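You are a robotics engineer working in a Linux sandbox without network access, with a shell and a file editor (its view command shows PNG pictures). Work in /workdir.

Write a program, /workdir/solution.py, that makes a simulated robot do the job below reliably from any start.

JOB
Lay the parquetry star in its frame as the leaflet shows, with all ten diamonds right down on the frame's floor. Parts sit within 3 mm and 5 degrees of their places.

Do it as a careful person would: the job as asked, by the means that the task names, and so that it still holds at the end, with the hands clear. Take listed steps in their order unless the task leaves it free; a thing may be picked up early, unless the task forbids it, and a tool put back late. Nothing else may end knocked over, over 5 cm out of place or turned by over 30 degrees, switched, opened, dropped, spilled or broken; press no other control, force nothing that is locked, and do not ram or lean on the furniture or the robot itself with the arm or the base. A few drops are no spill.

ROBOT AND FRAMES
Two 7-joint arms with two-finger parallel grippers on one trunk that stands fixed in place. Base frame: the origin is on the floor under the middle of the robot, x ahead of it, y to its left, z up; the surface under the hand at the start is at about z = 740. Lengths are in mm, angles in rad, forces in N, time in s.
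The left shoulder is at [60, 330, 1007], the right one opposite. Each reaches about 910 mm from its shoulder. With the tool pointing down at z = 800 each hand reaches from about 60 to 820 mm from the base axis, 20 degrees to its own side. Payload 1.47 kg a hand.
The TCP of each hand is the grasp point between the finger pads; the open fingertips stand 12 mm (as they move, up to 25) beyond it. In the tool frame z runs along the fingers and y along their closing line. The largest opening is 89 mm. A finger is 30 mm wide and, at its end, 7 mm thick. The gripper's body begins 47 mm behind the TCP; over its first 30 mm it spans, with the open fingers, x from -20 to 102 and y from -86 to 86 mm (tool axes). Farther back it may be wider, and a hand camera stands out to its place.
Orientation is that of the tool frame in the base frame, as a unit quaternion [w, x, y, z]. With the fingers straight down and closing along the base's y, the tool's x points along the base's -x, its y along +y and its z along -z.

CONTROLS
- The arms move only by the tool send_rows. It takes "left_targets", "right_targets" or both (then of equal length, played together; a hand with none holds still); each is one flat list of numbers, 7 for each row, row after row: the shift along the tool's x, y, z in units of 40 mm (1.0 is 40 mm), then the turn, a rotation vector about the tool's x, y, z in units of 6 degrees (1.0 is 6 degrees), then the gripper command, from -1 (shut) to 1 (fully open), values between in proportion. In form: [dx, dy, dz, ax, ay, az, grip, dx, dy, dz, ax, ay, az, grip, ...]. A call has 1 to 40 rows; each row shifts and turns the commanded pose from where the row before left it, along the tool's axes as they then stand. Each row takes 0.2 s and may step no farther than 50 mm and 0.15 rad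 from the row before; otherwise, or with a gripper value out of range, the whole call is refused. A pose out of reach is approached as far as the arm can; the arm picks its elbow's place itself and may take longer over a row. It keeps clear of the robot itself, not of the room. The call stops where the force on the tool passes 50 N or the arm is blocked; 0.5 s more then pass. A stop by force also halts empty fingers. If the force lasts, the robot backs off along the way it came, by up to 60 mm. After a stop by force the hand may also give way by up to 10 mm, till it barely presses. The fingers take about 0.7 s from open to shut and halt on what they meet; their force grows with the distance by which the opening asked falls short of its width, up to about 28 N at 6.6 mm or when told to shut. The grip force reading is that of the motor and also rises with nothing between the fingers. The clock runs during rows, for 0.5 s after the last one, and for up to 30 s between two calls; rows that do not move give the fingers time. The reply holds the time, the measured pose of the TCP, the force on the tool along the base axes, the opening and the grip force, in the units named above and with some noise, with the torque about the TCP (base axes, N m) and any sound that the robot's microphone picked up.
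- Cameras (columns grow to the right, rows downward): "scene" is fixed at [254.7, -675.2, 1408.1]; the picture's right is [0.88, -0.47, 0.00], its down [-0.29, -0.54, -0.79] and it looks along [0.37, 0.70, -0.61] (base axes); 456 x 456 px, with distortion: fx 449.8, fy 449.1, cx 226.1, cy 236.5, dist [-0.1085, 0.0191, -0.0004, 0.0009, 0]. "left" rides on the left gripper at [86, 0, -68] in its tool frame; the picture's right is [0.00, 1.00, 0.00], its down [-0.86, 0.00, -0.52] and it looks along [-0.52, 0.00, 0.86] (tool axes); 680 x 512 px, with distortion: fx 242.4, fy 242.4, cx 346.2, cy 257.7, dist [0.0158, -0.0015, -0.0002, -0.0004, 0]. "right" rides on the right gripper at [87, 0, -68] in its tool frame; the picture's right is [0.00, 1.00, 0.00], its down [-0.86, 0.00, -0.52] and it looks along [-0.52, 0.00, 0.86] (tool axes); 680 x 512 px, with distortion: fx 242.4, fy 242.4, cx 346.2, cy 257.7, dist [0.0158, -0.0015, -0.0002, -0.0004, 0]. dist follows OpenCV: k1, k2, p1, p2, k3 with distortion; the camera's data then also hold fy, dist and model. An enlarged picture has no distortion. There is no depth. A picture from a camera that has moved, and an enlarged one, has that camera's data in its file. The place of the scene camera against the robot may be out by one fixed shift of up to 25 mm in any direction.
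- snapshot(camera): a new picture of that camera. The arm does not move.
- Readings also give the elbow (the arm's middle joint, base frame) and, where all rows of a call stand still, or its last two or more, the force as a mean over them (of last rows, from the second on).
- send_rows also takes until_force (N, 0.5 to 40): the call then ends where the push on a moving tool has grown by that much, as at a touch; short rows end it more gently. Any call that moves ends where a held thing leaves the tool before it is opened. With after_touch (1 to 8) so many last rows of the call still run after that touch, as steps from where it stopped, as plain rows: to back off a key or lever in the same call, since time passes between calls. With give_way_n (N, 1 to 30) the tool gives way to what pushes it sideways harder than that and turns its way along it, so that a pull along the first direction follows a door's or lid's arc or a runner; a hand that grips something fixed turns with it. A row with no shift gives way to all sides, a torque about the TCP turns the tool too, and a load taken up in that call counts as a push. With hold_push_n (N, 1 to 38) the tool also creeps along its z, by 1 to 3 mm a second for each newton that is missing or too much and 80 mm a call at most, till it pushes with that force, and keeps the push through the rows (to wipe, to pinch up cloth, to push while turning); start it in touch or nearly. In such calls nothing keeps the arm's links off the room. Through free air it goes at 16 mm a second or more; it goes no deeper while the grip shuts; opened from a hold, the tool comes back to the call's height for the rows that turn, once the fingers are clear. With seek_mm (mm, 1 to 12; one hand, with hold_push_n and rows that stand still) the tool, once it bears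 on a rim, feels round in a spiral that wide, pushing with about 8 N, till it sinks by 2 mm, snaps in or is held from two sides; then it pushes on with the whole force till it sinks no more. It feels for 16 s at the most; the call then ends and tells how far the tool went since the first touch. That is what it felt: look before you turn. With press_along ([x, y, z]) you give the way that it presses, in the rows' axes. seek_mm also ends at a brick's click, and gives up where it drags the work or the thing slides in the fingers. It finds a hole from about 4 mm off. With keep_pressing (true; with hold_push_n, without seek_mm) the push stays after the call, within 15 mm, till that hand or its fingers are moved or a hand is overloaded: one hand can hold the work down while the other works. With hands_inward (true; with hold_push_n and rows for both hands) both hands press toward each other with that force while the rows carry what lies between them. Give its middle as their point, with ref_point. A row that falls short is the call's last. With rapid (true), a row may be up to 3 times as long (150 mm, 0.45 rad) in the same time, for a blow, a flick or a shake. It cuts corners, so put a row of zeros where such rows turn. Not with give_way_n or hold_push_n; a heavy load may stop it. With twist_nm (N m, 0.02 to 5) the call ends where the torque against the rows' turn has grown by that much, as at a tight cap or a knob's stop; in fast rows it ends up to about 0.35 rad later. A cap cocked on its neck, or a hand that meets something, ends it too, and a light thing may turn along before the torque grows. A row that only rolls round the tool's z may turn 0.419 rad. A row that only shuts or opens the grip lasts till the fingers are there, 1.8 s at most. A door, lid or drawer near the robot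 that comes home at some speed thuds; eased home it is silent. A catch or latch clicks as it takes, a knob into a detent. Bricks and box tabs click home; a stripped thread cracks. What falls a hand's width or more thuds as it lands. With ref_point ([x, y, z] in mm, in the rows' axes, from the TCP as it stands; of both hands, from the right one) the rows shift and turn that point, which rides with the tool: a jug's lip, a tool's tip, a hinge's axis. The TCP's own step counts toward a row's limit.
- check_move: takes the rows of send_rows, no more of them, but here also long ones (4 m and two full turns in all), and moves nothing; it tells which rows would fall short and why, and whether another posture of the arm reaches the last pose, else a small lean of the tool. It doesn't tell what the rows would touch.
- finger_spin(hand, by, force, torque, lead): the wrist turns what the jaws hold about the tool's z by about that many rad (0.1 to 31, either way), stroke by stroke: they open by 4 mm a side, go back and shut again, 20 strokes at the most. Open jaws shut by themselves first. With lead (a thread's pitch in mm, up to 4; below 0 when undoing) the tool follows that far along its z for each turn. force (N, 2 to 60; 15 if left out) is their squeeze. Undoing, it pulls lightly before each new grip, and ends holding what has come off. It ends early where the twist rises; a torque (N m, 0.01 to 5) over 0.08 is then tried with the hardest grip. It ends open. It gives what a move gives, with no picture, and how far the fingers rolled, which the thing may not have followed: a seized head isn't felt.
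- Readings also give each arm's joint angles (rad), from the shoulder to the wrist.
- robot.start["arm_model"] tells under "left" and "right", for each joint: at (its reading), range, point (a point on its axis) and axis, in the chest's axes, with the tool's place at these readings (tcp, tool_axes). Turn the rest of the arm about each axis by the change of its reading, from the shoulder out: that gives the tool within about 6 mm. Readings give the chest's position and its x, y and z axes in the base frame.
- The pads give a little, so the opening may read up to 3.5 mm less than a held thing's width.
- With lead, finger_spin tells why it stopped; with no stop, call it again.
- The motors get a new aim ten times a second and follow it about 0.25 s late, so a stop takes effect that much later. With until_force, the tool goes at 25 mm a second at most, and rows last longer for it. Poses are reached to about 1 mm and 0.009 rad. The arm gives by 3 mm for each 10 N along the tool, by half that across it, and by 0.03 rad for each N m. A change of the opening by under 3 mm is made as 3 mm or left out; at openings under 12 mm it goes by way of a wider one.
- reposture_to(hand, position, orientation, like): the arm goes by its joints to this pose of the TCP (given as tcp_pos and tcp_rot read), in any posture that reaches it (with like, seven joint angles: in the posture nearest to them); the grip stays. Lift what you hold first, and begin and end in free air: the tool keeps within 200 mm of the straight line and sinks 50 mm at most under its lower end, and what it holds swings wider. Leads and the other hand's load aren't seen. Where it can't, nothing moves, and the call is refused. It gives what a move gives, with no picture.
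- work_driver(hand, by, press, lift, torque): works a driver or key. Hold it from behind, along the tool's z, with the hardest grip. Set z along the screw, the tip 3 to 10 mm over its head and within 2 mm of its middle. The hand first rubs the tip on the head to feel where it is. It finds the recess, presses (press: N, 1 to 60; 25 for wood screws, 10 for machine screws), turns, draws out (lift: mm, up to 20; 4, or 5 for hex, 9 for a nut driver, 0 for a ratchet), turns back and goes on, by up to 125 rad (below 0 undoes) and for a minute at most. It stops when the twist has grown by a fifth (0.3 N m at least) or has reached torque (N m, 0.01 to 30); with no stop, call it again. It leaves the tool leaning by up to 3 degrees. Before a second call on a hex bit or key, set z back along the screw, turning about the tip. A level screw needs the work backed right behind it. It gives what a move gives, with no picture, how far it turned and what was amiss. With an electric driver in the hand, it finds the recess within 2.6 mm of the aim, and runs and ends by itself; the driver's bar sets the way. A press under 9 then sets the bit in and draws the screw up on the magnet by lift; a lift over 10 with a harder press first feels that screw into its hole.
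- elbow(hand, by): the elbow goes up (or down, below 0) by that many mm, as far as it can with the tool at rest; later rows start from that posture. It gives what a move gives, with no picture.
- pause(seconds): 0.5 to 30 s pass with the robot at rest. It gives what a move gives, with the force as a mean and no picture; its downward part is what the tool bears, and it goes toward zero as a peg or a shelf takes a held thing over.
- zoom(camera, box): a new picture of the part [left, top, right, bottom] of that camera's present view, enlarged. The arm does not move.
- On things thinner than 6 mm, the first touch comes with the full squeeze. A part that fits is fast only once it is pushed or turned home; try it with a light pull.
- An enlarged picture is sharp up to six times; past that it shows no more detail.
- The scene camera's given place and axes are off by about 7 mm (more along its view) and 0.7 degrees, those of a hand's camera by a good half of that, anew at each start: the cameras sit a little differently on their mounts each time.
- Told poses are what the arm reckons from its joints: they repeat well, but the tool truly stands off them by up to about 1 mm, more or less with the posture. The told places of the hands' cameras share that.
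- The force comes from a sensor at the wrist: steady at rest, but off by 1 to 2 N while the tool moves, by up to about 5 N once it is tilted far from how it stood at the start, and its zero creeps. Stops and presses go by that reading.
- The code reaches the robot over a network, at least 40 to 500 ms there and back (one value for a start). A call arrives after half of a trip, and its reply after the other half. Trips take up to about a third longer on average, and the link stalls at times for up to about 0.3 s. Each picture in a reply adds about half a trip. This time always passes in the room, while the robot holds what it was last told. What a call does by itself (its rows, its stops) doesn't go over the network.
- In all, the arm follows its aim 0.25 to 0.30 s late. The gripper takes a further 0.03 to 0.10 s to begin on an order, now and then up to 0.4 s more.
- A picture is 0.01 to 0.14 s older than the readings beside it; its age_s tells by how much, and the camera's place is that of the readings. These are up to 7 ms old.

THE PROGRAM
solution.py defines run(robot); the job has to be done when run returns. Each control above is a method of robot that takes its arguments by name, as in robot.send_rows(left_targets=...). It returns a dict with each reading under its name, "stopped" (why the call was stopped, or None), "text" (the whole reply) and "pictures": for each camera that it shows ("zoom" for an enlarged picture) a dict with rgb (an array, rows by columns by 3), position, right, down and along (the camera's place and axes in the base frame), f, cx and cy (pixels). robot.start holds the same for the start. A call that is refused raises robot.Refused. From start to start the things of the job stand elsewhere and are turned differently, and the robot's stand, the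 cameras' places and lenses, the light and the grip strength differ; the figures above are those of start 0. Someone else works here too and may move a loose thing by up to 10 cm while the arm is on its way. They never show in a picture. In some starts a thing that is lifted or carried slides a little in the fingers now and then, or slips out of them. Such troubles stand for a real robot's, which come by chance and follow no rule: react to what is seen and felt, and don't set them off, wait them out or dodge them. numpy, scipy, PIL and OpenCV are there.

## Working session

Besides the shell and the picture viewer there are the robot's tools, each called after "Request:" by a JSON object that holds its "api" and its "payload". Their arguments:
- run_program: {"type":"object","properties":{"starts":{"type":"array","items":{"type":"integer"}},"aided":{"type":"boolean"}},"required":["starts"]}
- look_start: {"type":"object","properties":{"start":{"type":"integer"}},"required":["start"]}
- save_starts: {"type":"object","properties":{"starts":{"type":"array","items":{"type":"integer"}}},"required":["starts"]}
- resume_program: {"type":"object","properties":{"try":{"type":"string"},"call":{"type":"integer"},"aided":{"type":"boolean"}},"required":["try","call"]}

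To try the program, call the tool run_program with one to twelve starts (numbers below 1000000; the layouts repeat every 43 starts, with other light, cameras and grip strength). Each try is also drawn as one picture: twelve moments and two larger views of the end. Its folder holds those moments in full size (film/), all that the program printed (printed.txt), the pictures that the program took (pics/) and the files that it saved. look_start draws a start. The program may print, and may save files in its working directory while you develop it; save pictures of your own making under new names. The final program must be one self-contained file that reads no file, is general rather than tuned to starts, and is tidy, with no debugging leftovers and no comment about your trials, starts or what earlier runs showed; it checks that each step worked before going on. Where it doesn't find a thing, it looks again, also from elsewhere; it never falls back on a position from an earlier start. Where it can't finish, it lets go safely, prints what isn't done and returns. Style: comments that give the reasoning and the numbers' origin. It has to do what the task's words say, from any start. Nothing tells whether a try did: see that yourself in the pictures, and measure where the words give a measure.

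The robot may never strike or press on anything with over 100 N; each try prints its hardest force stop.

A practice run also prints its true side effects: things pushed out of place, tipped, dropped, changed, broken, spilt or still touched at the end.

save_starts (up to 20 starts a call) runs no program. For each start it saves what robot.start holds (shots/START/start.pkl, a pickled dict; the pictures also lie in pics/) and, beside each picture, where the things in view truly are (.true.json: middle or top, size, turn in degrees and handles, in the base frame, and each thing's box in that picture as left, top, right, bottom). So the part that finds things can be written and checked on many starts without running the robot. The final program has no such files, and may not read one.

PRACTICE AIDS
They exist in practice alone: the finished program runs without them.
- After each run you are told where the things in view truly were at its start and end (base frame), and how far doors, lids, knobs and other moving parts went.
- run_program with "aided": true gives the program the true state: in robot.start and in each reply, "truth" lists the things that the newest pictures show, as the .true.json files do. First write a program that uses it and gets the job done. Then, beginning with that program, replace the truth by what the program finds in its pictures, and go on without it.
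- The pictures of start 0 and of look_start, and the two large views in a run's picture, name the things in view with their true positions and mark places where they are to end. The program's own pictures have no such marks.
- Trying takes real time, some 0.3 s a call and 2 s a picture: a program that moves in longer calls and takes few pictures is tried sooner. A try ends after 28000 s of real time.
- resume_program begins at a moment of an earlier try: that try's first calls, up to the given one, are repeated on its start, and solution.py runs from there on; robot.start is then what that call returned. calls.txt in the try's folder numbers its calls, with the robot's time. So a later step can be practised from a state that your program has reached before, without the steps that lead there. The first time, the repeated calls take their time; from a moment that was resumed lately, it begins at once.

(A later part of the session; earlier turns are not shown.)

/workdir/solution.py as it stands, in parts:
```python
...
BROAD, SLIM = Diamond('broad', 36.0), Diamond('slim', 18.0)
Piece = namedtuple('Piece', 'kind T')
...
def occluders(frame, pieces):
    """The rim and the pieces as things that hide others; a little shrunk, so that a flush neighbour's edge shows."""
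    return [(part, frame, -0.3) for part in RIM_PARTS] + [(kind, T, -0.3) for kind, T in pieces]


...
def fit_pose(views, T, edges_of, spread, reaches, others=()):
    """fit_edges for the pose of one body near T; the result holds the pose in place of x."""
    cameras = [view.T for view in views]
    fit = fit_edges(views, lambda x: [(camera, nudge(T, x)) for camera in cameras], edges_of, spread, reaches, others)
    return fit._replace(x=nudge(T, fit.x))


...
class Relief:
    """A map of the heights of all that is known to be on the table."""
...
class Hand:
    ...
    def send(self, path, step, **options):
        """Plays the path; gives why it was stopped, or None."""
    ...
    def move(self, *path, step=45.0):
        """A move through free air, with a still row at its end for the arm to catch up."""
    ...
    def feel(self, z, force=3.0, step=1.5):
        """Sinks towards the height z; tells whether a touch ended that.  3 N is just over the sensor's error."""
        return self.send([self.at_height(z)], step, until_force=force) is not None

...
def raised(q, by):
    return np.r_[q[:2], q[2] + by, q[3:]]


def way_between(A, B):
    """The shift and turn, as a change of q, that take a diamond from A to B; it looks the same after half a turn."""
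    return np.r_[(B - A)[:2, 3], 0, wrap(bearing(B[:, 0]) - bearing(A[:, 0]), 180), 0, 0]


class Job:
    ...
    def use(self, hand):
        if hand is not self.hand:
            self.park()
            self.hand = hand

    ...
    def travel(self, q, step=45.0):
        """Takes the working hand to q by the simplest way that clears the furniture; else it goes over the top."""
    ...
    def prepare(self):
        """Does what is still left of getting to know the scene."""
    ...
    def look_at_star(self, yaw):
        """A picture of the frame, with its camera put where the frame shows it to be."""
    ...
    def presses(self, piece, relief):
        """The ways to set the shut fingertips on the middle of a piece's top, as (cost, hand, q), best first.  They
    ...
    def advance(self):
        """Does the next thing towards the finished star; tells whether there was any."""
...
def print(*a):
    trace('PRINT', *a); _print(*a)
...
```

View /workdir/m.png

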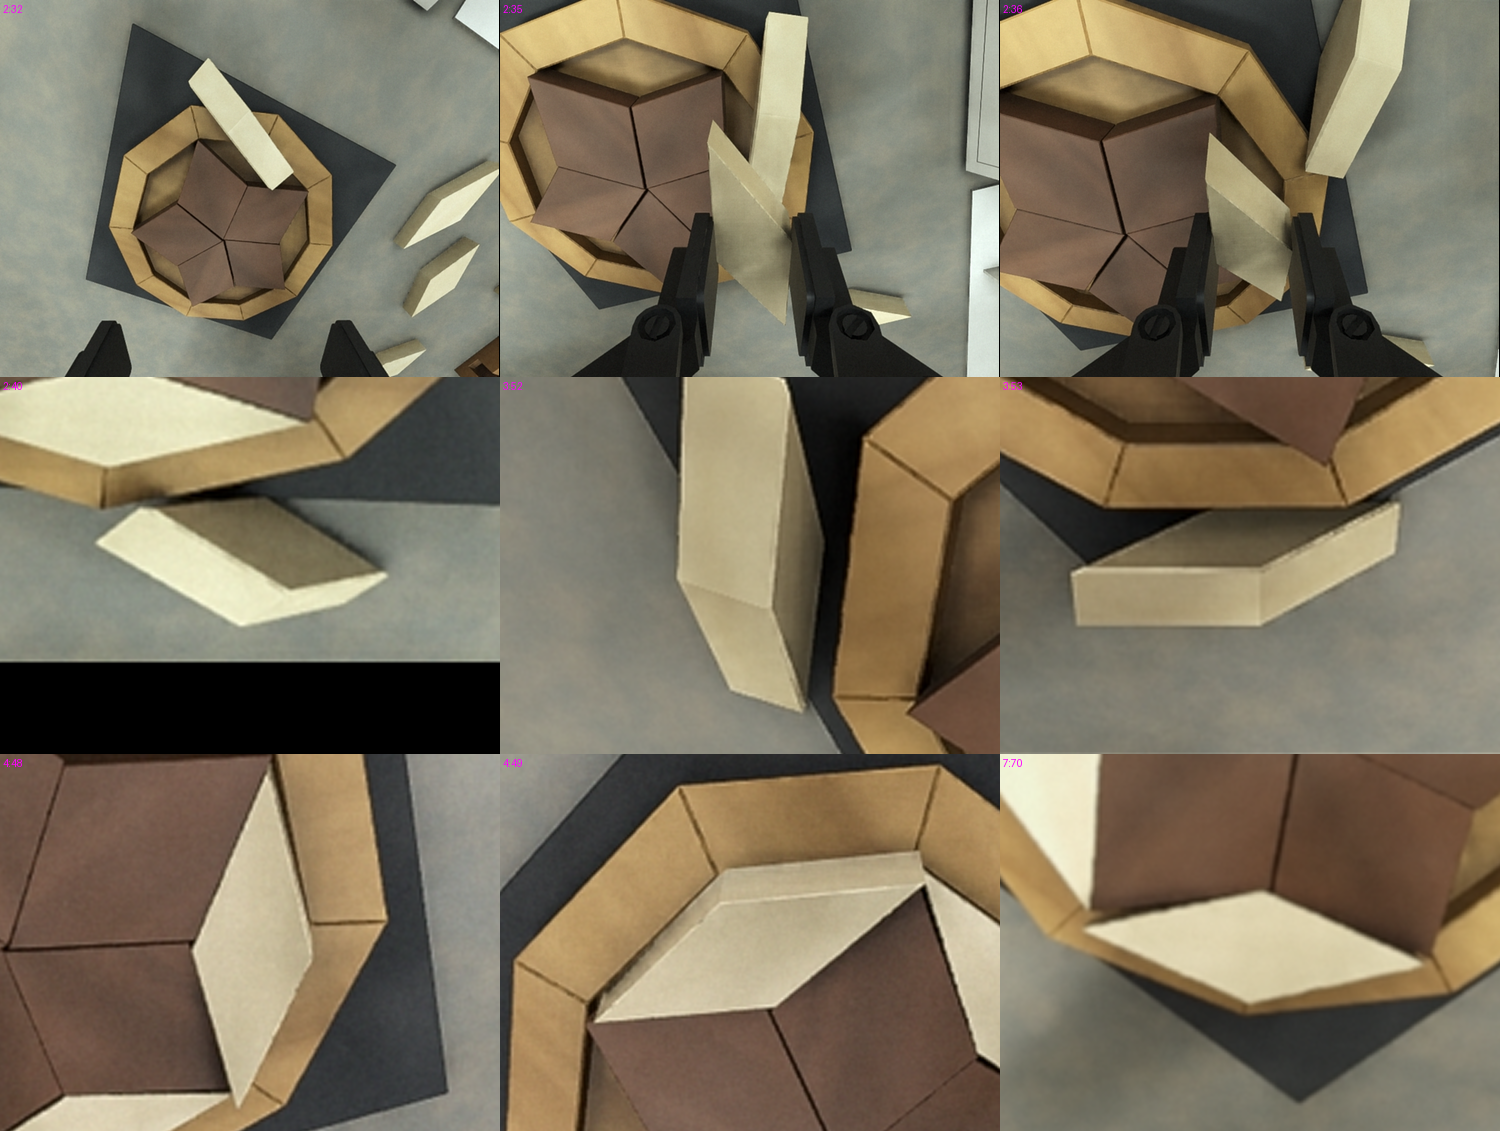

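```bash
cd /workdir; cat > /tmp/exp.py <<'E'

def run(robot):
    job = Job(robot); NOTE.update(job=job, rng=np.random.default_rng(0), done=set(range(10)))
    job.prepare(); job.advance()
    np.set_printoptions(precision=1, suppress=True)
    cur = job.laid[0]
    def seen(T):
        v = job.look_at_star(25)
        return fit_pose([v], T, BROAD.edges, [5, 5, .2, .1, .1, 8], (6, 3, 1.2, .6), occluders(job.frame, [])).x
    plan = [('hold', 5, 5, -10, 5, 0, 0), ('hold', 5, 5, 3, 0, 0, 0), ('hold', 3, 3, -3, 0, 0, 0), ('hold', 3, 3, 0, 3, 0, 0), ('hold', 3, 2, 0, -3, 0, 0),
            ('fix', 3, 1.0, 3, 0, 0, 0), ('fix', 3, 1.5, -3, 0, 0, 0), ('fix', 3, 1.0, 0, 3, 0, 0), ('hold', 3, 3, 0, 0, 8, 0), ('hold', 3, 6, 0, 0, -8, 0),
            ('hold', 3, 4, 0, 0, 8, 25), ('hold', 3, 4, 0, -3, -8, 25)]
    for mode, touch, push, dx, dy, tw, gap in plan:
        cost, hand, q = job.presses(cur, Relief(job.frame, []))[0]
        job.use(hand); hand.opening = gap
        job.travel(raised(q, 45)); hand.move(raised(q, 12), step=10.0)
        hand.feel(q[2] - 5, touch); a = hand.q.copy(); f0 = hand.force.copy()
        goal = hand.aim + [dx, dy, 0, tw, 0, 0]
        if mode == 'hold': hand.send([goal] * 3, 1.0, hold_push_n=float(push))
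        else: hand.send([raised(hand.aim, -push)] * 2 + [raised(goal, -push)] * 3, 1.0)
        b = hand.q.copy(); f1 = hand.force.copy()
        hand.send([raised(hand.aim, 12)] * 3, 6.0); off = hand.q - hand.aim
        hand.aim = hand.q; hand.move(raised(hand.aim, 35))
        T = seen(cur.T)
        print(mode, touch, push, gap, 'asked', (dx, dy, tw), 'f0', f0, 'f1', f1, 'hand', (b - a)[:4], 'off', off[:3], 'piece', way_between(cur.T, T)[[0, 1, 3]])
        cur = Piece(BROAD, T); job.laid[0] = cur
E
cat /tmp/exp.py >> solution.py
```

```text
(no output)
```

Request:
{"api": "run_program", "payload": {"starts": [2]}}

```text
start 2: the program crashed; ended at 71 s after 40 calls; force stops 0; side effects: none; picture: runs/015_start2/film.png
truly, at the start (base frame, mm): broad diamond middle [473.0, 123.0, 750.0], turned -83.0 degrees; broad diamond middle [424.0, 231.0, 750.0], turned -121.0 degrees; broad diamond middle [581.0, 147.0, 750.0], turned -105.0 degrees; broad diamond middle [712.0, 133.0, 750.0], turned -100.0 degrees; broad diamond middle [683.0, 259.0, 750.0], turned -114.0 degrees; slim diamond middle [495.0, -235.0, 750.0], turned -83.0 degrees; slim diamond middle [502.0, -320.0, 750.0], turned -108.0 degrees; slim diamond middle [625.0, -278.0, 750.0], turned -86.0 degrees; slim diamond middle [685.0, -224.0, 750.0], turned -104.0 degrees; slim diamond middle [682.0, -369.0, 750.0], turned -102.0 degrees; brass finial middle [488.0, 490.0, 895.0], turned -180.0 degrees; top rail middle [600.0, 490.0, 868.0], turned 180.0 degrees; ten-sided frame middle [585.0, -50.0, 752.0], turned -90.0 degrees; spindle middle [534.0, 490.0, 816.0], turned -180.0 degrees; spindle middle [578.0, 490.0, 816.0], turned 180.0 degrees; spindle middle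 [622.0, 490.0, 816.0], turned 180.0 degrees
truly, at the end (base frame, mm): broad diamond middle [473.0, 123.0, 750.0], turned -83.0 degrees; broad diamond middle [415.0, 226.0, 750.0], turned -122.0 degrees; broad diamond middle [581.0, 147.0, 750.0], turned -105.0 degrees; broad diamond middle [712.0, 133.0, 750.0], turned -100.0 degrees; broad diamond middle [683.0, 259.0, 750.0], turned -114.0 degrees; slim diamond middle [495.0, -235.0, 750.0], turned -83.0 degrees; slim diamond middle [502.0, -320.0, 750.0], turned -108.0 degrees; slim diamond middle [625.0, -278.0, 750.0], turned -86.0 degrees; slim diamond middle [685.0, -224.0, 750.0], turned -104.0 degrees; slim diamond middle [682.0, -369.0, 750.0], turned -102.0 degrees; brass finial middle [488.0, 490.0, 895.0], turned -180.0 degrees; spindle middle [534.0, 490.0, 816.0], turned -180.0 degrees; spindle middle [578.0, 490.0, 816.0], turned 180.0 degrees; gallery base middle [600.0, 490.0, 816.0], turned -180.0 degrees; top rail middle [600.0, 490.0, 868.0], turned 180.0 degrees; spindle middle [622.0, 490.0, 816.0], turned 180.0 degrees
Traceback (most recent call last):
  File "solution.py", line 1508, in run
    job.prepare(); job.advance()
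                   ~~~~~~~~~~~^^
  File "solution.py", line 1370, in advance
    or (len(strays) < 2 and self.try_to_lay(pieces, number))
                            ~~~~~~~~~~~~~~~^^^^^^^^^^^^^^^^
  File "solution.py", line 1321, in try_to_lay
    self.pick(grip)
    ~~~~~~~~~^^^^^^
  File "solution.py", line 1162, in pick
    hand.move(raised(hand.aim, max(self.relief().height.max() + 12 - apply(T, kind.corners)[:, 2].min(), 12)), step=12.0)
    ~~~~~~~~~^^^^^^^^^^^^^^^^^^^^^^^^^^^^^^^^^^^^^^^^^^^^^^^^^^^^^^^^^^^^^^^^^^^^^^^^^^^^^^^^^^^^^^^^^^^^^^^^^^^^^^^^^^^^
  File "solution.py", line 653, in move
    stopped = self.send(path + [end], step)
  File "solution.py", line 644, in send
    raise Trouble('the diamond slipped out of the fingers')
<run_path>.Trouble: the diamond slipped out of the fingers
```

```bash
cd /workdir && ls && cat src/build.sh && wc -l src/*.py && cat src/a_geom.py src/b_view.py
```

```text
dev
m.png
m1.png
pics
runs
shots
solution.py
src
src_v1
start0
cd /workdir/src; cat a_geom.py b_view.py c_find.py d_hand.py e_job.py z_debug.py > ../solution.py; cd ..; python -c "import solution"
  218 src/a_geom.py
  176 src/b_view.py
  186 src/c_find.py
  156 src/d_hand.py
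  694 src/e_job.py
   74 src/z_debug.py
 1504 total
"""Lays the parquetry star: five broad diamonds round the middle of the frame, five slim ones between their tips.

The joints of the star are only 0.6 mm wide, finer than the cameras' told places.  So each hand first calibrates
its camera on the empty frame, and each diamond is measured against the frame in one picture while it hangs over
its place.  It then goes in under a force limit, is pressed home, and is checked by touch and by sight.
Lengths are in mm and angles in degrees.
"""
from collections import Counter, namedtuple
from itertools import product

import cv2
import numpy as np
from numpy.linalg import inv, norm
from scipy import ndimage
from scipy.spatial.transform import Rotation

# Heights.  The table's is given; each hand ties its own readings to them by touching the frame's floor.
TABLE = 740.0
MAT = TABLE + 3             # the thin mat under the frame
FLOOR = MAT + 8             # the frame's bottom board
RIM = FLOOR + 10
THICK = 20.0                # of a diamond
TOPS = FLOOR + THICK        # of the laid star

# Plan sizes, measured with the hand cameras.
SIDE = 50.0                 # the pattern's edge; each diamond is cut 0.3 smaller all round
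INSET = 0.3
CHAMFER = 0.5               # on the diamonds' top edges only
FRAME_OUT, FRAME_IN, FRAME_CHAMFER = 97.5, 77.3, 0.8    # from the middle to the flats
MAT_HALF = 115.0

UP = np.array([0.0, 0.0, 1.0])


class Trouble(Exception):
    """A step did not end as planned; the job looks round and plans anew."""


# ---------------------------------------------------------------------------------------------------- geometry

def turn(degrees):
    """Rotation matrix of a rotation vector in degrees."""
    return cv2.Rodrigues(np.radians(np.asarray(degrees, float)))[0]


def turn_of(R):
    return np.degrees(Rotation.from_matrix(R).as_rotvec())


def pose(place, R=np.eye(3)):
    T = np.eye(4)
    T[:3, :3], T[:3, 3] = R, place
    return T


def flat(x, y, z, yaw):
    return pose([x, y, z], turn([0, 0, yaw]))


def apply(T, points):
    return np.asarray(points, float) @ T[:3, :3].T + T[:3, 3]


def nudge(T, step):
    """T shifted along, and turned about, its own axes."""
    return T @ pose(step[:3], turn(step[3:6]))


def heading(degrees):
    return np.array([np.cos(np.radians(degrees)), np.sin(np.radians(degrees))])


def bearing(v):
    return np.degrees(np.arctan2(v[1], v[0]))


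def wrap(degrees, period=360.0):
    return (degrees + period / 2) % period - period / 2


def tilt_of(T):
    return np.degrees(np.arccos(min(abs(T[2, 2]), 1.0)))


def tool_pose(q):
    """q = x, y, z, yaw, lean (about the closing line), roll.  With all angles 0 the fingers point down."""
    return pose(q[:3], turn([0, 0, q[3]]) @ turn([0, 180 + q[4], 0]) @ turn([q[5], 0, 0]))


def tool_angles(T, near_yaw):
    """The inverse of tool_pose, with the yaw nearest to the given one."""
    yaw, lean, roll = Rotation.from_matrix(turn([0, 180, 0]) @ T[:3, :3]).as_euler('ZYX', degrees=True)
    return np.r_[T[:3, 3], near_yaw + wrap(-yaw - near_yaw), lean, roll]


class Prism:
    """A convex outline (anticlockwise) drawn up from z0 to z1."""

    def __init__(self, outline, z0, z1):
        self.outline = np.array(outline, float)
        self.n = len(self.outline)
        along = np.roll(self.outline, -1, 0) - self.outline
        out = np.c_[along[:, 1], -along[:, 0]] / norm(along, axis=1)[:, None]
        self.normals = np.r_[np.c_[out, np.zeros(self.n)], [UP, -UP]]
        self.levels = np.r_[(out * self.outline).sum(1), z1, -z0]
        self.corners = np.r_[np.c_[self.outline, np.full(self.n, z1)], np.c_[self.outline, np.full(self.n, z0)]]

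    def outside_by(self, points):
        """How far points lie outside the nearest face's plane (below 0: inside)."""
        return (points @ self.normals.T - self.levels).max(-1)

    def hides(self, eye, points, grow):
        """Which sight lines from eye to points pass through the prism, grown all round."""
        room = self.levels + grow - self.normals @ eye
        rate = (points - eye) @ self.normals.T
        t = room / np.where(rate == 0, 1e-9, rate)
        return np.maximum(np.where(rate < 0, t, 0).max(1), 0) < np.minimum(np.where(rate >= 0, t, 1).min(1), 1)

    def edges(self, eye):
        """The edges seen from eye as (start, end, slack, side).  A chamfer in view may show either of its two lines,
        so it is given by its middle, and slack is the way from there to them.  Upright edges belong to no side."""
        front, n, C, edges = self.normals @ eye > self.levels, self.n, self.corners, []
        for i, N in enumerate(self.normals[:n]):
            j = (i + 1) % n
            if front[i] or front[n]:
                edges.append((*chamfered(C[i], C[j], N, CHAMFER, eye), i))
            if front[i] or front[n + 1]:
                edges.append((C[n + i], C[n + j], 0 * N, i))
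            if front[i] != front[j]:
                edges.append((C[j], C[n + j], 0 * N, -1))
        return edges


def chamfered(a, b, normal, size, eye):
    if (normal + UP) @ (eye - a) > 0:
        return a - size * (normal + UP) / 2, b - size * (normal + UP) / 2, size * (normal - UP) / 2
    return a - size * normal, b - size * normal, 0 * normal


def box(x0, x1, y0, y1, z0, z1):
    return Prism([[x0, y0], [x1, y0], [x1, y1], [x0, y1]], z0, z1)


class Diamond(Prism):
    """A kind of diamond, about its middle, with x along its long diagonal."""

    def __init__(self, name, half_angle):
        self.name, self.half_angle = name, half_angle
        h = np.radians(half_angle)
        self.long = SIDE * np.cos(h) - INSET / np.sin(h)
        self.short = self.long * np.tan(h)
        self.width = SIDE * np.sin(2 * h) - 2 * INSET       # between parallel sides
        super().__init__([[self.long, 0], [0, self.short], [-self.long, 0], [0, -self.short]], -THICK / 2, THICK / 2)


BROAD, SLIM = Diamond('broad', 36.0), Diamond('slim', 18.0)
Piece = namedtuple('Piece', 'kind T')

# The frame's own axes: origin in its middle at the rim's height, x through the corner farthest from the robot.
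FRAME, HOLLOW = (Prism([heading(36 * i) * flats / np.cos(np.radians(18)) for i in range(10)], low - RIM, 0)
                 for flats, low in ((FRAME_OUT, MAT), (FRAME_IN, FLOOR)))


RIM_PARTS = [Prism([FRAME.outline[i - 1], FRAME.outline[i], HOLLOW.outline[i], HOLLOW.outline[i - 1]], MAT - RIM, 0)
             for i in range(10)]

# The leaflet's places, in its order.  The broad diamonds meet in the middle, the first at the far right and each
# next one anticlockwise, so that one tip of the star points at the robot; the slim ones follow from the far side on.
LEVEL = FLOOR + THICK / 2 - RIM
PLACES = ([Piece(BROAD, flat(*(SIDE * np.cos(np.radians(36)) * heading(a)), LEVEL, a)) for a in range(-36, 324, 72)]
          + [Piece(SLIM, flat(*(SIDE * (1 + np.sin(np.radians(18))) * heading(a)), LEVEL, a + 90)) for a in range(0, 360, 72)])


def occluders(frame, pieces):
    """The rim and the pieces as things that hide others; a little shrunk, so that a flush neighbour's edge shows."""
    return [(part, frame, -0.3) for part in RIM_PARTS] + [(kind, T, -0.3) for kind, T in pieces]


def frame_edges(eye):
    """The edges of the frame's outer wall that are seen from eye, and the inner edge of its rim."""
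    edges = []
    for i in range(10):
        j, N = (i + 1) % 10, FRAME.normals[i]
        a, b, wall_in_view = FRAME.corners[i], FRAME.corners[j], N @ eye > FRAME.levels[i]
        if wall_in_view:
            edges.append((FRAME.corners[10 + i], FRAME.corners[10 + j], 0 * N, i))
        if wall_in_view or (N + UP) @ (eye - a) < 0:
            edges.append((*chamfered(a, b, N, FRAME_CHAMFER, eye), i))
        else:
            edges.append((a - FRAME_CHAMFER * UP, b - FRAME_CHAMFER * UP, 0 * N, i))
        edges.append((*chamfered(HOLLOW.corners[i], HOLLOW.corners[j], -N, FRAME_CHAMFER, eye), 10 + i))
    return edges


def tip_length(gap):
    """How far the fingertips stand beyond the TCP (they swing on links; measured by touching a flat top)."""
    return np.interp(gap, [0, 29, 48, 62, 89], [24.4, 25.0, 23.3, 20.7, 12.4])


def gripper_parts(gap):
    """Boxes round the gripper in its own axes: the body, then each finger's end, shank, knuckle and links."""
    tip, half = tip_length(gap), gap / 2
    parts = [box(-25, 30, -60, 60, -200, -47)]
    for side in (1, -1):
        for x, y0, y1, z0, z1 in ((15, half + 1, half + 8, tip - 40, tip), (15, half + 1, half + 13, tip - 55, tip - 15),
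                                  (17, half + 3, half + 32, tip - 62, tip - 36), (17, half + 5, 90, -70, tip - 55)):
            parts.append(box(-x, x, *sorted((side * y0, side * y1)), z0, z1))
    return parts


def gripper_points(gap):
    """Points on the gripper's outside, in its own axes: fingers and links, then the body and the camera."""
    tip, half = tip_length(gap), gap / 2
    rings = [(-15, 15, half, tip), (-15, 15, half + 7, tip), (-15, 15, half + 13, tip - 15),
             (-17, 17, half + 32, tip - 36), (-20, 20, half + 42, -25), (-20, 20, half + 42, -77),
             (-20, 110, 50, -47), (-40, 110, 50, -77), (-40, 110, 15, -77), (-45, 110, 50, -180)]
    return np.array([(x, side * y, z) for x0, x1, y, z in rings for x in np.linspace(x0, x1, 7) for side in (1, -1)])


# ---------------------------------------------------------------------------------------------------- pictures

class View:
    """One picture with its camera.  blocks lists what stands in the way, as (prism, pose, margin)."""

    def __init__(self, picture, offset, mount, blocks):
        self.rgb = picture['rgb'].astype(np.float32)
        axes = Rotation.from_matrix(np.c_[picture['right'], picture['down'], picture['along']]).as_matrix()
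        self.told = pose(np.array(picture['position']) - offset, axes)
        self.T = nudge(self.told, mount)
        self.f = np.array([picture['f'], picture.get('fy', picture['f'])])
        self.c = np.array([picture['cx'], picture['cy']])
        self.dist = picture.get('dist', np.zeros(5))
        self.blocks = blocks

    @property
    def eye(self):
        return self.T[:3, 3]

    def project(self, points, T=None):
        T = self.T if T is None else T
        p = (np.asarray(points, float) - T[:3, 3]) @ T[:3, :3]
        depth = np.maximum(p[..., 2], 1e-3)
        x, y = p[..., 0] / depth, p[..., 1] / depth
        k1, k2, p1, p2 = self.dist[:4]
        if k1:
            r = np.minimum(x * x + y * y, 4)
            x, y = (x * (1 + k1 * r + k2 * r * r) + 2 * p1 * x * y + p2 * (r + 2 * x * x),
                    y * (1 + k1 * r + k2 * r * r) + 2 * p2 * x * y + p1 * (r + 2 * y * y))
        return np.stack([x, y], -1) * self.f + self.c

    def shows(self, points, others=()):
        """Which points are inside the picture with nothing known before them."""
        u = self.project(points)
        ok = ((u > 4) & (u < np.array(self.rgb.shape[1::-1]) - 5)).all(1)
        for prism, T, margin in list(self.blocks) + list(others):
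            back = inv(T)
            ok &= ~prism.hides(apply(back, self.eye), apply(back, points), margin)
        return ok

    def sample(self, image, u):
        u = u.astype(np.float32)
        return cv2.remap(image, u[..., 0], u[..., 1], cv2.INTER_LINEAR, borderMode=cv2.BORDER_REPLICATE)

    def tones(self, frame=None):
        """Redness, yellowness and brightness of each pixel, as logarithms against the bare table, which takes out
        colour cast and exposure.  Off the mat, the table is most of what lies within 250 mm of the camera."""
        grid = Grid(self.eye, (250, 250), 4.0)
        colours, shown = grid.plan(self, self.rgb, TABLE)
        if frame is not None:
            shown &= np.abs(apply(inv(frame), grid.points(RIM))[..., :2]).max(2) > MAT_HALF
        table = np.median(colours[shown] if shown.any() else self.rgb.reshape(-1, 3), 0)
        r, g, b = np.moveaxis(np.log((cv2.GaussianBlur(self.rgb, (0, 0), 1.0) + 2) / (table + 2)), 2, 0)
        # A washed-out pixel is brighter than it reads.
        return np.dstack([r - g, g - b, np.maximum(g, np.where(self.rgb[..., 1] > 247, 0.2, g))]).astype(np.float32)

    def slopes(self):
        """For each pixel: how strong an edge it lies on, and the direction of that edge's normal."""
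        root = np.sqrt(self.rgb + 4)
        gx, gy = (ndimage.gaussian_filter(root, (1, 1, 0), order=order) for order in ((0, 1, 0), (1, 0, 0)))
        c, s = (cv2.GaussianBlur(m.mean(2), (0, 0), 1.0) for m in (gx * gx - gy * gy, 2 * gx * gy))
        return np.sqrt(np.hypot(c, s)), np.arctan2(s, c) / 2

    def find_edges(self, points, directions, reach):
        """Searches up to reach mm across each expected edge point.  Gives the pixels found, the edges' normals
        in the picture, their strengths and the pixels to a mm."""
        u = self.project(points)
        along = self.project(points + 0.5 * directions) - u
        along /= norm(along, axis=1)[:, None] + 1e-9
        across = np.c_[-along[:, 1], along[:, 0]]
        scale = self.f[0] / np.maximum((points - self.eye) @ self.T[:3, 2], 1)
        window = np.maximum(reach * scale, 1.6)[:, None]
        half = int(2 * window.max()) + 9
        steps = np.arange(-half, half + 1) * 0.5
        profile = np.mean([self.sample(self.rgb, (u + k * along)[:, None] + steps[:, None] * across[:, None])
                           for k in range(-3, 4)], 0) + 4
        # The lens blurs light, not grey values: only with the gamma of 2.2 undone is the steepest point the edge.
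        slope = ndimage.gaussian_filter1d(profile ** 2.2, 1.6, axis=1, order=1) / 2.2
        grey = slope.mean(2, keepdims=True)
        steep = np.sqrt(grey[..., 0] ** 2 + 3 * ((slope - grey) ** 2).sum(2))
        strength = steep * ndimage.gaussian_filter1d(profile.mean(2), 8, axis=1) ** -1.7
        peak = (steep >= np.roll(steep, 1, 1)) & (steep > np.roll(steep, -1, 1)) & (np.abs(steps) <= window)
        score = strength * peak * np.exp(-(steps / window) ** 2)
        best, rows = np.clip(score.argmax(1), 1, len(steps) - 2), np.arange(len(u))
        a, b, c = (steep[rows, best + k] for k in (-1, 0, 1))
        shift = steps[best] + 0.25 * np.clip((a - c) / np.minimum(a - 2 * b + c, -1e-9), -1, 1)
        return u + shift[:, None] * across, across, np.where(score[rows, best] > 0, strength[rows, best], 0), scale


def edge_points(edges):
    """Points every 2 mm along edges, clear of their ends: places, directions, slacks, and (side, edge number)."""
    rows = []
    for number, (a, b, slack, side) in enumerate(edges):
        length = norm(b - a)
        t = np.linspace(1.5, length - 1.5, max(2, int(length / 2) - 1))[:, None]
        rows.append(np.c_[a + t * (b - a) / length, np.tile(np.r_[(b - a) / length, slack, side, number], (len(t), 1))])
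    return np.split(np.concatenate(rows), [3, 6, 9], axis=1)


Fit = namedtuple('Fit', 'x share sides')
FAINT = 0.08    # edges weaker than this are no stronger than a picture's grain


def fit_edges(views, model, edges_of, spread, reaches, others=()):
    """Fits the numbers x for which model(x), a (camera pose, body pose) for each view, lays a body's edges on
    those in the pictures.  spread is how far each number is expected from 0; the search narrows through reaches.
    Gives x, the share of the outline that was found in place, and how many sides were in view.  A side counts by the
    better of its edges, as its face may be as bright as the top or as dark as its shadow."""
    prior = np.diag(np.asarray(spread, float) ** -2.0)
    x = np.zeros(len(prior))
    for reach in reaches:
        seen = []
        for number, (view, (camera, T)) in enumerate(zip(views, model(x))):
            view.T = camera
            rows = edge_points(edges_of(apply(inv(T), view.eye)))
            shown = view.shows(apply(T, rows[0]), others)
            if shown.sum() < 10:
                return Fit(x, 0.0, 0)
            points, directions, slacks, labels = (r[shown] for r in rows)
            u, across, strength, scale = view.find_edges(apply(T, points), directions @ T[:3, :3].T,
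                                                         reach + norm(slacks, axis=1))
            slack = view.project(apply(T, points + slacks)) - view.project(apply(T, points))
            seen.append((points, u, across / scale[:, None], strength, np.abs((slack * across).sum(1)) / scale, scale,
                         np.c_[np.full(len(u), number), labels]))

        def misses(x):
            return np.concatenate([((view.project(apply(T, s[0]), camera) - s[1]) * s[2]).sum(1)
                                   for view, (camera, T), s in zip(views, model(x), seen)])

        strength, slack, scale, labels = (np.concatenate([s[k] for s in seen]) for k in (3, 4, 5, 6))
        miss, start = misses(x), x
        J = np.stack([(misses(x + 1e-3 * d) - miss) / 1e-3 for d in np.eye(len(x))], 1)
        # Neighbouring points share their errors, so about 20 of them count as one measurement.
        trust = np.clip(strength / 0.3, 0, 1) * (strength > FAINT) / (20 * (0.05 ** 2 + slack ** 2 + (0.1 * reach) ** 2))
        for width in (0.7, 0.7, 0.4, 0.4, 0.4, 0.4):
            w = trust / (1 + ((miss + J @ (x - start)) / (width * reach + 2 * slack)) ** 2) ** 2
            x = np.linalg.solve(J.T @ (J * w[:, None]) + prior, J.T @ (w * (J @ start - miss)))
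    # Washed-out highlights spread by up to a pixel.
    in_place = (strength > FAINT) & (np.abs(misses(x)) < 0.25 + slack + 1.0 / scale)
    sides = {}
    for label in np.unique(labels, axis=0):
        on_edge = in_place[(labels == label).all(1)]
        if label[1] >= 0 and len(on_edge) >= 6:
            sides[tuple(label[:2])] = max(sides.get(tuple(label[:2]), 0), on_edge.mean())
    return Fit(x, np.mean(list(sides.values()) or 0), len(sides))


def fit_pose(views, T, edges_of, spread, reaches, others=()):
    """fit_edges for the pose of one body near T; the result holds the pose in place of x."""
    cameras = [view.T for view in views]
    fit = fit_edges(views, lambda x: [(camera, nudge(T, x)) for camera in cameras], edges_of, spread, reaches, others)
    return fit._replace(x=nudge(T, fit.x))


class Grid:
    """Square cells over a part of the table; rows go with x and columns with y."""

    def __init__(self, middle, half, cell):
        self.origin, self.cell = np.asarray(middle[:2], float) - half, cell
        self.shape = tuple((2 * np.asarray(half) / cell).astype(int) + 1)
        self.xy = np.moveaxis(np.indices(self.shape), 0, 2) * cell + self.origin

    def points(self, z):
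        return np.dstack([self.xy, np.full(self.shape, z)])

    def index(self, points):
        cells = np.rint((np.asarray(points)[..., :2] - self.origin) / self.cell).astype(int)
        return np.clip(cells[..., 0], 0, self.shape[0] - 1), np.clip(cells[..., 1], 0, self.shape[1] - 1)

    def plan(self, view, image, z):
        """The image as a plan of the level z, and which of its cells the view shows."""
        points = self.points(z)
        return view.sample(image, view.project(points)), view.shows(points.reshape(-1, 3)).reshape(self.shape)
```

```bash
cd /workdir && cat src/c_find.py
```

```text
# ------------------------------------------------------------------------------------------- finding the things

def spot_frame(view):
    """The frame's pose in a wide view, or None: a disc of yellow wood of its size with none just around it."""
    grid = Grid(view.eye + [150, 0, 0], (350, 500), 3.0)
    tones, shown = grid.plan(view, view.tones(), RIM)
    wood = ((tones[..., 0] > 0.03) & (tones[..., 1] > 0.12) & shown).astype(np.float32)
    radius = norm(np.indices((81, 81)) - 40, axis=0) * grid.cell

    def share(area):
        area = area.astype(np.float32)
        return cv2.filter2D(wood, -1, area) / np.maximum(cv2.filter2D(shown.astype(np.float32), -1, area), area.sum() / 2)

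    score = share((radius > FRAME_IN) & (radius < FRAME_OUT)) - share((radius > FRAME_OUT + 8) & (radius < FRAME_OUT + 20))
    x, y = grid.xy[np.unravel_index(score.argmax(), grid.shape)]
    fits = [fit_pose([view], flat(x, y, RIM, yaw), frame_edges, [10, 10, 8, 0.4, 0.4, 10], (8, 4, 2, 1))
            for yaw in (-12, 0, 12)]
    best = max(fits, key=lambda fit: fit.share)
    if score.max() < 0.4 or best.share < 0.5:
        return None
    return flat(*best.x[:2, 3], RIM, wrap(bearing(best.x[:, 0]), 36))


def has_colour(kind, tones):
    """Loose bounds on a kind's colour, wide enough for its top in a hand's shadow: the broad diamonds are
    red-brown and less yellow than the frame, the slim ones are pale and a little yellow."""
    red, yellow, bright = np.moveaxis(tones, -1, 0)
    if kind is BROAD:
        return (red > 0.08) & (yellow < red + 0.04) & (bright < 0.15)
    return (red < 0.11) & (yellow < 0.3) & (bright + 3 * np.maximum(yellow, 0) > 0.13)


def face_points(kind, inset, z):
    """25 points spread over a diamond's section at the level z, inset from its sides."""
    size = 1 - 2 * inset / kind.width
    u, v = np.meshgrid(*[np.linspace(-size / 2, size / 2, 5)] * 2)
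    return np.c_[(u + v).ravel() * kind.long, (u - v).ravel() * kind.short, np.full(25, z)]


def disc(radius):
    return (norm(np.indices((2 * int(radius) + 1,) * 2) - int(radius), axis=0) <= radius + 0.3).astype(np.uint8)


class Relief:
    """A map of the heights of all that is known to be on the table."""

    def __init__(self, frame, pieces):
        self.grid = Grid(frame[:2, 3], (450, 650), 2.0)
        self.height = np.full(self.grid.shape, TABLE, np.float32)
        cells = self.around(frame, 1.5 * MAT_HALF)
        local = apply(inv(frame), self.grid.points(RIM - 1)[cells])
        self.height[cells] = np.select([HOLLOW.outside_by(local) < 0, FRAME.outside_by(local) < 0,
                                        np.abs(local[..., :2]).max(2) < MAT_HALF], [FLOOR, RIM, MAT], TABLE)
        for kind, T in pieces:
            cells = self.around(T, kind.long + THICK)
            # Along each cell's plumb line, the faces that look up bound the piece from above, the others from below.
            normals = kind.normals @ T[:3, :3].T
            rise = np.where(np.abs(normals[:, 2]) < 1e-6, 1e-6, normals[:, 2])
            z = (kind.levels - (self.grid.xy[cells] - T[:2, 3]) @ normals[:, :2].T) / rise + T[2, 3]
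            top, bottom = z[..., rise > 0].min(2), z[..., rise < 0].max(2)
            self.height[cells] = np.maximum(self.height[cells], np.where(top > bottom, top, 0))

    def around(self, T, radius):
        (i0, j0), (i1, j1) = self.grid.index(T[:2, 3] - radius), self.grid.index(T[:2, 3] + radius)
        return np.s_[i0:i1 + 1, j0:j1 + 1]

    def under(self, points):
        return self.height[self.grid.index(points)]


def bare_table(view, tones, grid):
    """The cells seen to be bare: the largest patch of the table's own hue that no sharp edge crosses.
    Shadows are darker but soft, so they count as table."""
    plan, shown = grid.plan(view, tones, TABLE)
    edges, _ = grid.plan(view, view.slopes()[0], TABLE)
    plain = shown & (np.abs(plan[..., 0]) < 0.08) & (np.abs(plan[..., 1]) < 0.1) & (edges < 0.1)
    labels, count = ndimage.label(cv2.morphologyEx(plain.astype(np.uint8), cv2.MORPH_OPEN, disc(2)))
    if not count:
        return plain & False
    return labels == 1 + np.bincount(labels.ravel())[1:].argmax()


# A diamond's twelve edges: their two corners and their two faces, numbered as in Prism.
EDGE_ENDS = np.array([(i + a, (i + b) % 4 + c) for a, b, c in ((0, 1, 0), (4, 1, 4), (0, 0, 4)) for i in range(4)])
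EDGE_FACES = np.array([(i, other) for i in range(4) for other in (4, 5, (i - 1) % 4)]).reshape(4, 3, 2)
EDGE_FACES = EDGE_FACES.transpose(1, 0, 2).reshape(12, 2)

LYING = [turn([0, 0, yaw]) for yaw in np.arange(0, 180, 7.5)]
FALLEN = [turn([*(tilt * heading(way)), 0]) @ R for R in LYING
          for tilt, ways in ((0, 1), (9, 6), (19, 10), (30, 14), (42, 14)) for way in np.arange(ways) * 360 / ways]


class Clues:
    """What one view tells about a diamond in a given pose: whether its edges and its colour are there."""

    def __init__(self, view, frame):
        self.view, self.tones = view, view.tones(frame)
        strength, direction = view.slopes()
        strength = np.clip((strength - 0.04) / 0.12, 0, 1)
        # One map for each 15 degrees of direction, widened by the 2 to 3 mm that a guessed pose may be off.
        scale = view.f[0] / (view.eye[2] - TABLE)
        self.maps = np.array([cv2.GaussianBlur(cv2.dilate(
            (strength * np.maximum(np.cos(2 * (direction - np.radians(15 * k))), 0) ** 4).astype(np.float32),
            disc(1.2 * scale)), (0, 0), 1.2 * scale) for k in range(12)])

    def pixels(self, u):
        size = self.maps.shape[1:]
        return np.clip(u[..., 1].astype(int), 0, size[0] - 1), np.clip(u[..., 0].astype(int), 0, size[1] - 1)

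    def support(self, kind, places, R):
        """For a diamond turned by R at each of the places: the share of its edges' length that lies on edges."""
        corners = self.view.project(places[:, None] + kind.corners @ R.T)
        front = (self.view.eye - places) @ R @ kind.normals.T > kind.levels
        a, b = corners[:, EDGE_ENDS[:, 0]], corners[:, EDGE_ENDS[:, 1]]
        weight = norm(b - a, axis=2) * front[:, EDGE_FACES].any(2)
        k = np.rint(np.degrees(np.arctan2((b - a)[..., 0], (a - b)[..., 1])) / 15).astype(int) % 12
        found = sum(self.maps[(k, *self.pixels(a + t * (b - a) + 0.5))] for t in (0.15, 0.5, 0.85)) / 3
        sides = (found * (weight > 0))[:, :8].reshape(-1, 2, 4).max(1)
        return (sides.mean(1) + sides.min(1) + (found * weight).sum(1) / weight.sum(1)) / 3

    def promising(self, kind, points):
        """Which points show amid the kind's colour."""
        colour = cv2.blur(has_colour(kind, self.tones).astype(np.float32), (5, 5)) > 0.7
        return self.view.shows(points) & colour[self.pixels(self.view.project(points))]

    def coloured(self, kind, T, others):
        """The share of the top face that has the kind's colour."""
        points = apply(T, face_points(kind, 4, THICK / 2))
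        points = points[self.view.shows(points, others)]
        return has_colour(kind, self.tones[self.pixels(self.view.project(points))]).mean() if len(points) > 5 else 0.0


class Search:
    """Finds diamonds in one or two views: guesses the poses in which one could rest where its colour shows, keeps
    those whose edges lie near edges of the pictures, and fits these exactly."""

    def __init__(self, views, frame):
        self.views, self.frame = views, frame
        self.clues = [Clues(view, frame) for view in views]

    def support(self, kind, places, R):
        return np.mean([clues.support(kind, places, R) for clues in self.clues], 0)

    def coloured(self, kind, T, others):
        return max(clues.coloured(kind, T, others) for clues in self.clues)

    def confirm(self, kind, T, known, lean=0.3, reaches=(4, 2, 1, 0.5)):
        """Fits a diamond near T, whose tilt may be out by lean.  Gives the merit of the fit, which is 1 at best and 0
        where there is no such diamond, and the piece."""
        others = occluders(self.frame, known)
        fit = fit_pose(self.views, T, kind.edges, [5, 5, 1 + lean, lean, lean, 6], reaches, others)
        support = self.support(kind, fit.x[None, :3, 3], fit.x[:3, :3])[0]
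        colour = self.coloured(kind, fit.x, others)
        # It can neither float nor be sunk in another thing; one far view gives its height to about 5 mm.
        foot = apply(fit.x, face_points(kind, 3, -THICK / 2))
        afloat = (foot[:, 2] - Relief(self.frame, known).under(foot)).min()
        trace('confirm', kind.name, fit.x[:3, 3], tilt_of(fit.x), fit.share, fit.sides, support, colour, afloat)
        real = fit.share > 0.8 and fit.sides >= 3 and support > 0.65 and colour > 0.6 and -6 < afloat < 9
        return real * (fit.share + support) / 2, Piece(kind, fit.x)

    def find(self, kind, known, seeds, turns):
        """The diamonds of a kind with their middles over the seeds (x, y), besides the known ones; best first."""
        relief = Relief(self.frame, known)
        seeds = np.c_[seeds, relief.under(seeds) + THICK]
        seeds = seeds[np.any([clues.promising(kind, seeds) for clues in self.clues], 0)]
        guesses = []
        for R in turns if len(seeds) else []:
            foot = face_points(kind, 3, -THICK / 2) @ R.T
            places = np.c_[seeds[:, :2], (relief.under(seeds[:, None] + foot) - foot[:, 2]).max(1)]
            score = self.support(kind, places, R)
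            guesses += [(score[i], pose(places[i], R)) for i in np.argsort(-score)[:40] if score[i] > 0.45]
        # A few guesses are fitted at each spot, until one is beyond doubt; the best fit there stands.
        found, tried, patience = [], [], 2 if turns is LYING else 6
        for score, T in sorted(guesses, key=lambda guess: -guess[0]):
            rival = max((merit for merit, p in found if norm(T[:3, 3] - p.T[:3, 3]) < 20), default=0)
            if rival > 0.93 or sum(norm(T[:3, 3] - place) < 12 for place in tried) >= patience:
                continue
            elsewhere = [(merit, p) for merit, p in found if norm(T[:3, 3] - p.T[:3, 3]) >= 20]
            merit, piece = self.confirm(kind, T, known + [p for _, p in elsewhere], 0.3 + 0.4 * tilt_of(T))
            if merit > rival:
                found = elsewhere + [(merit, piece)]
            tried.append(T[:3, 3])
            if len(tried) > 2 * len(found) + 6 * patience:
                break
        return [piece for merit, piece in sorted(found, key=lambda f: -f[0])]
```

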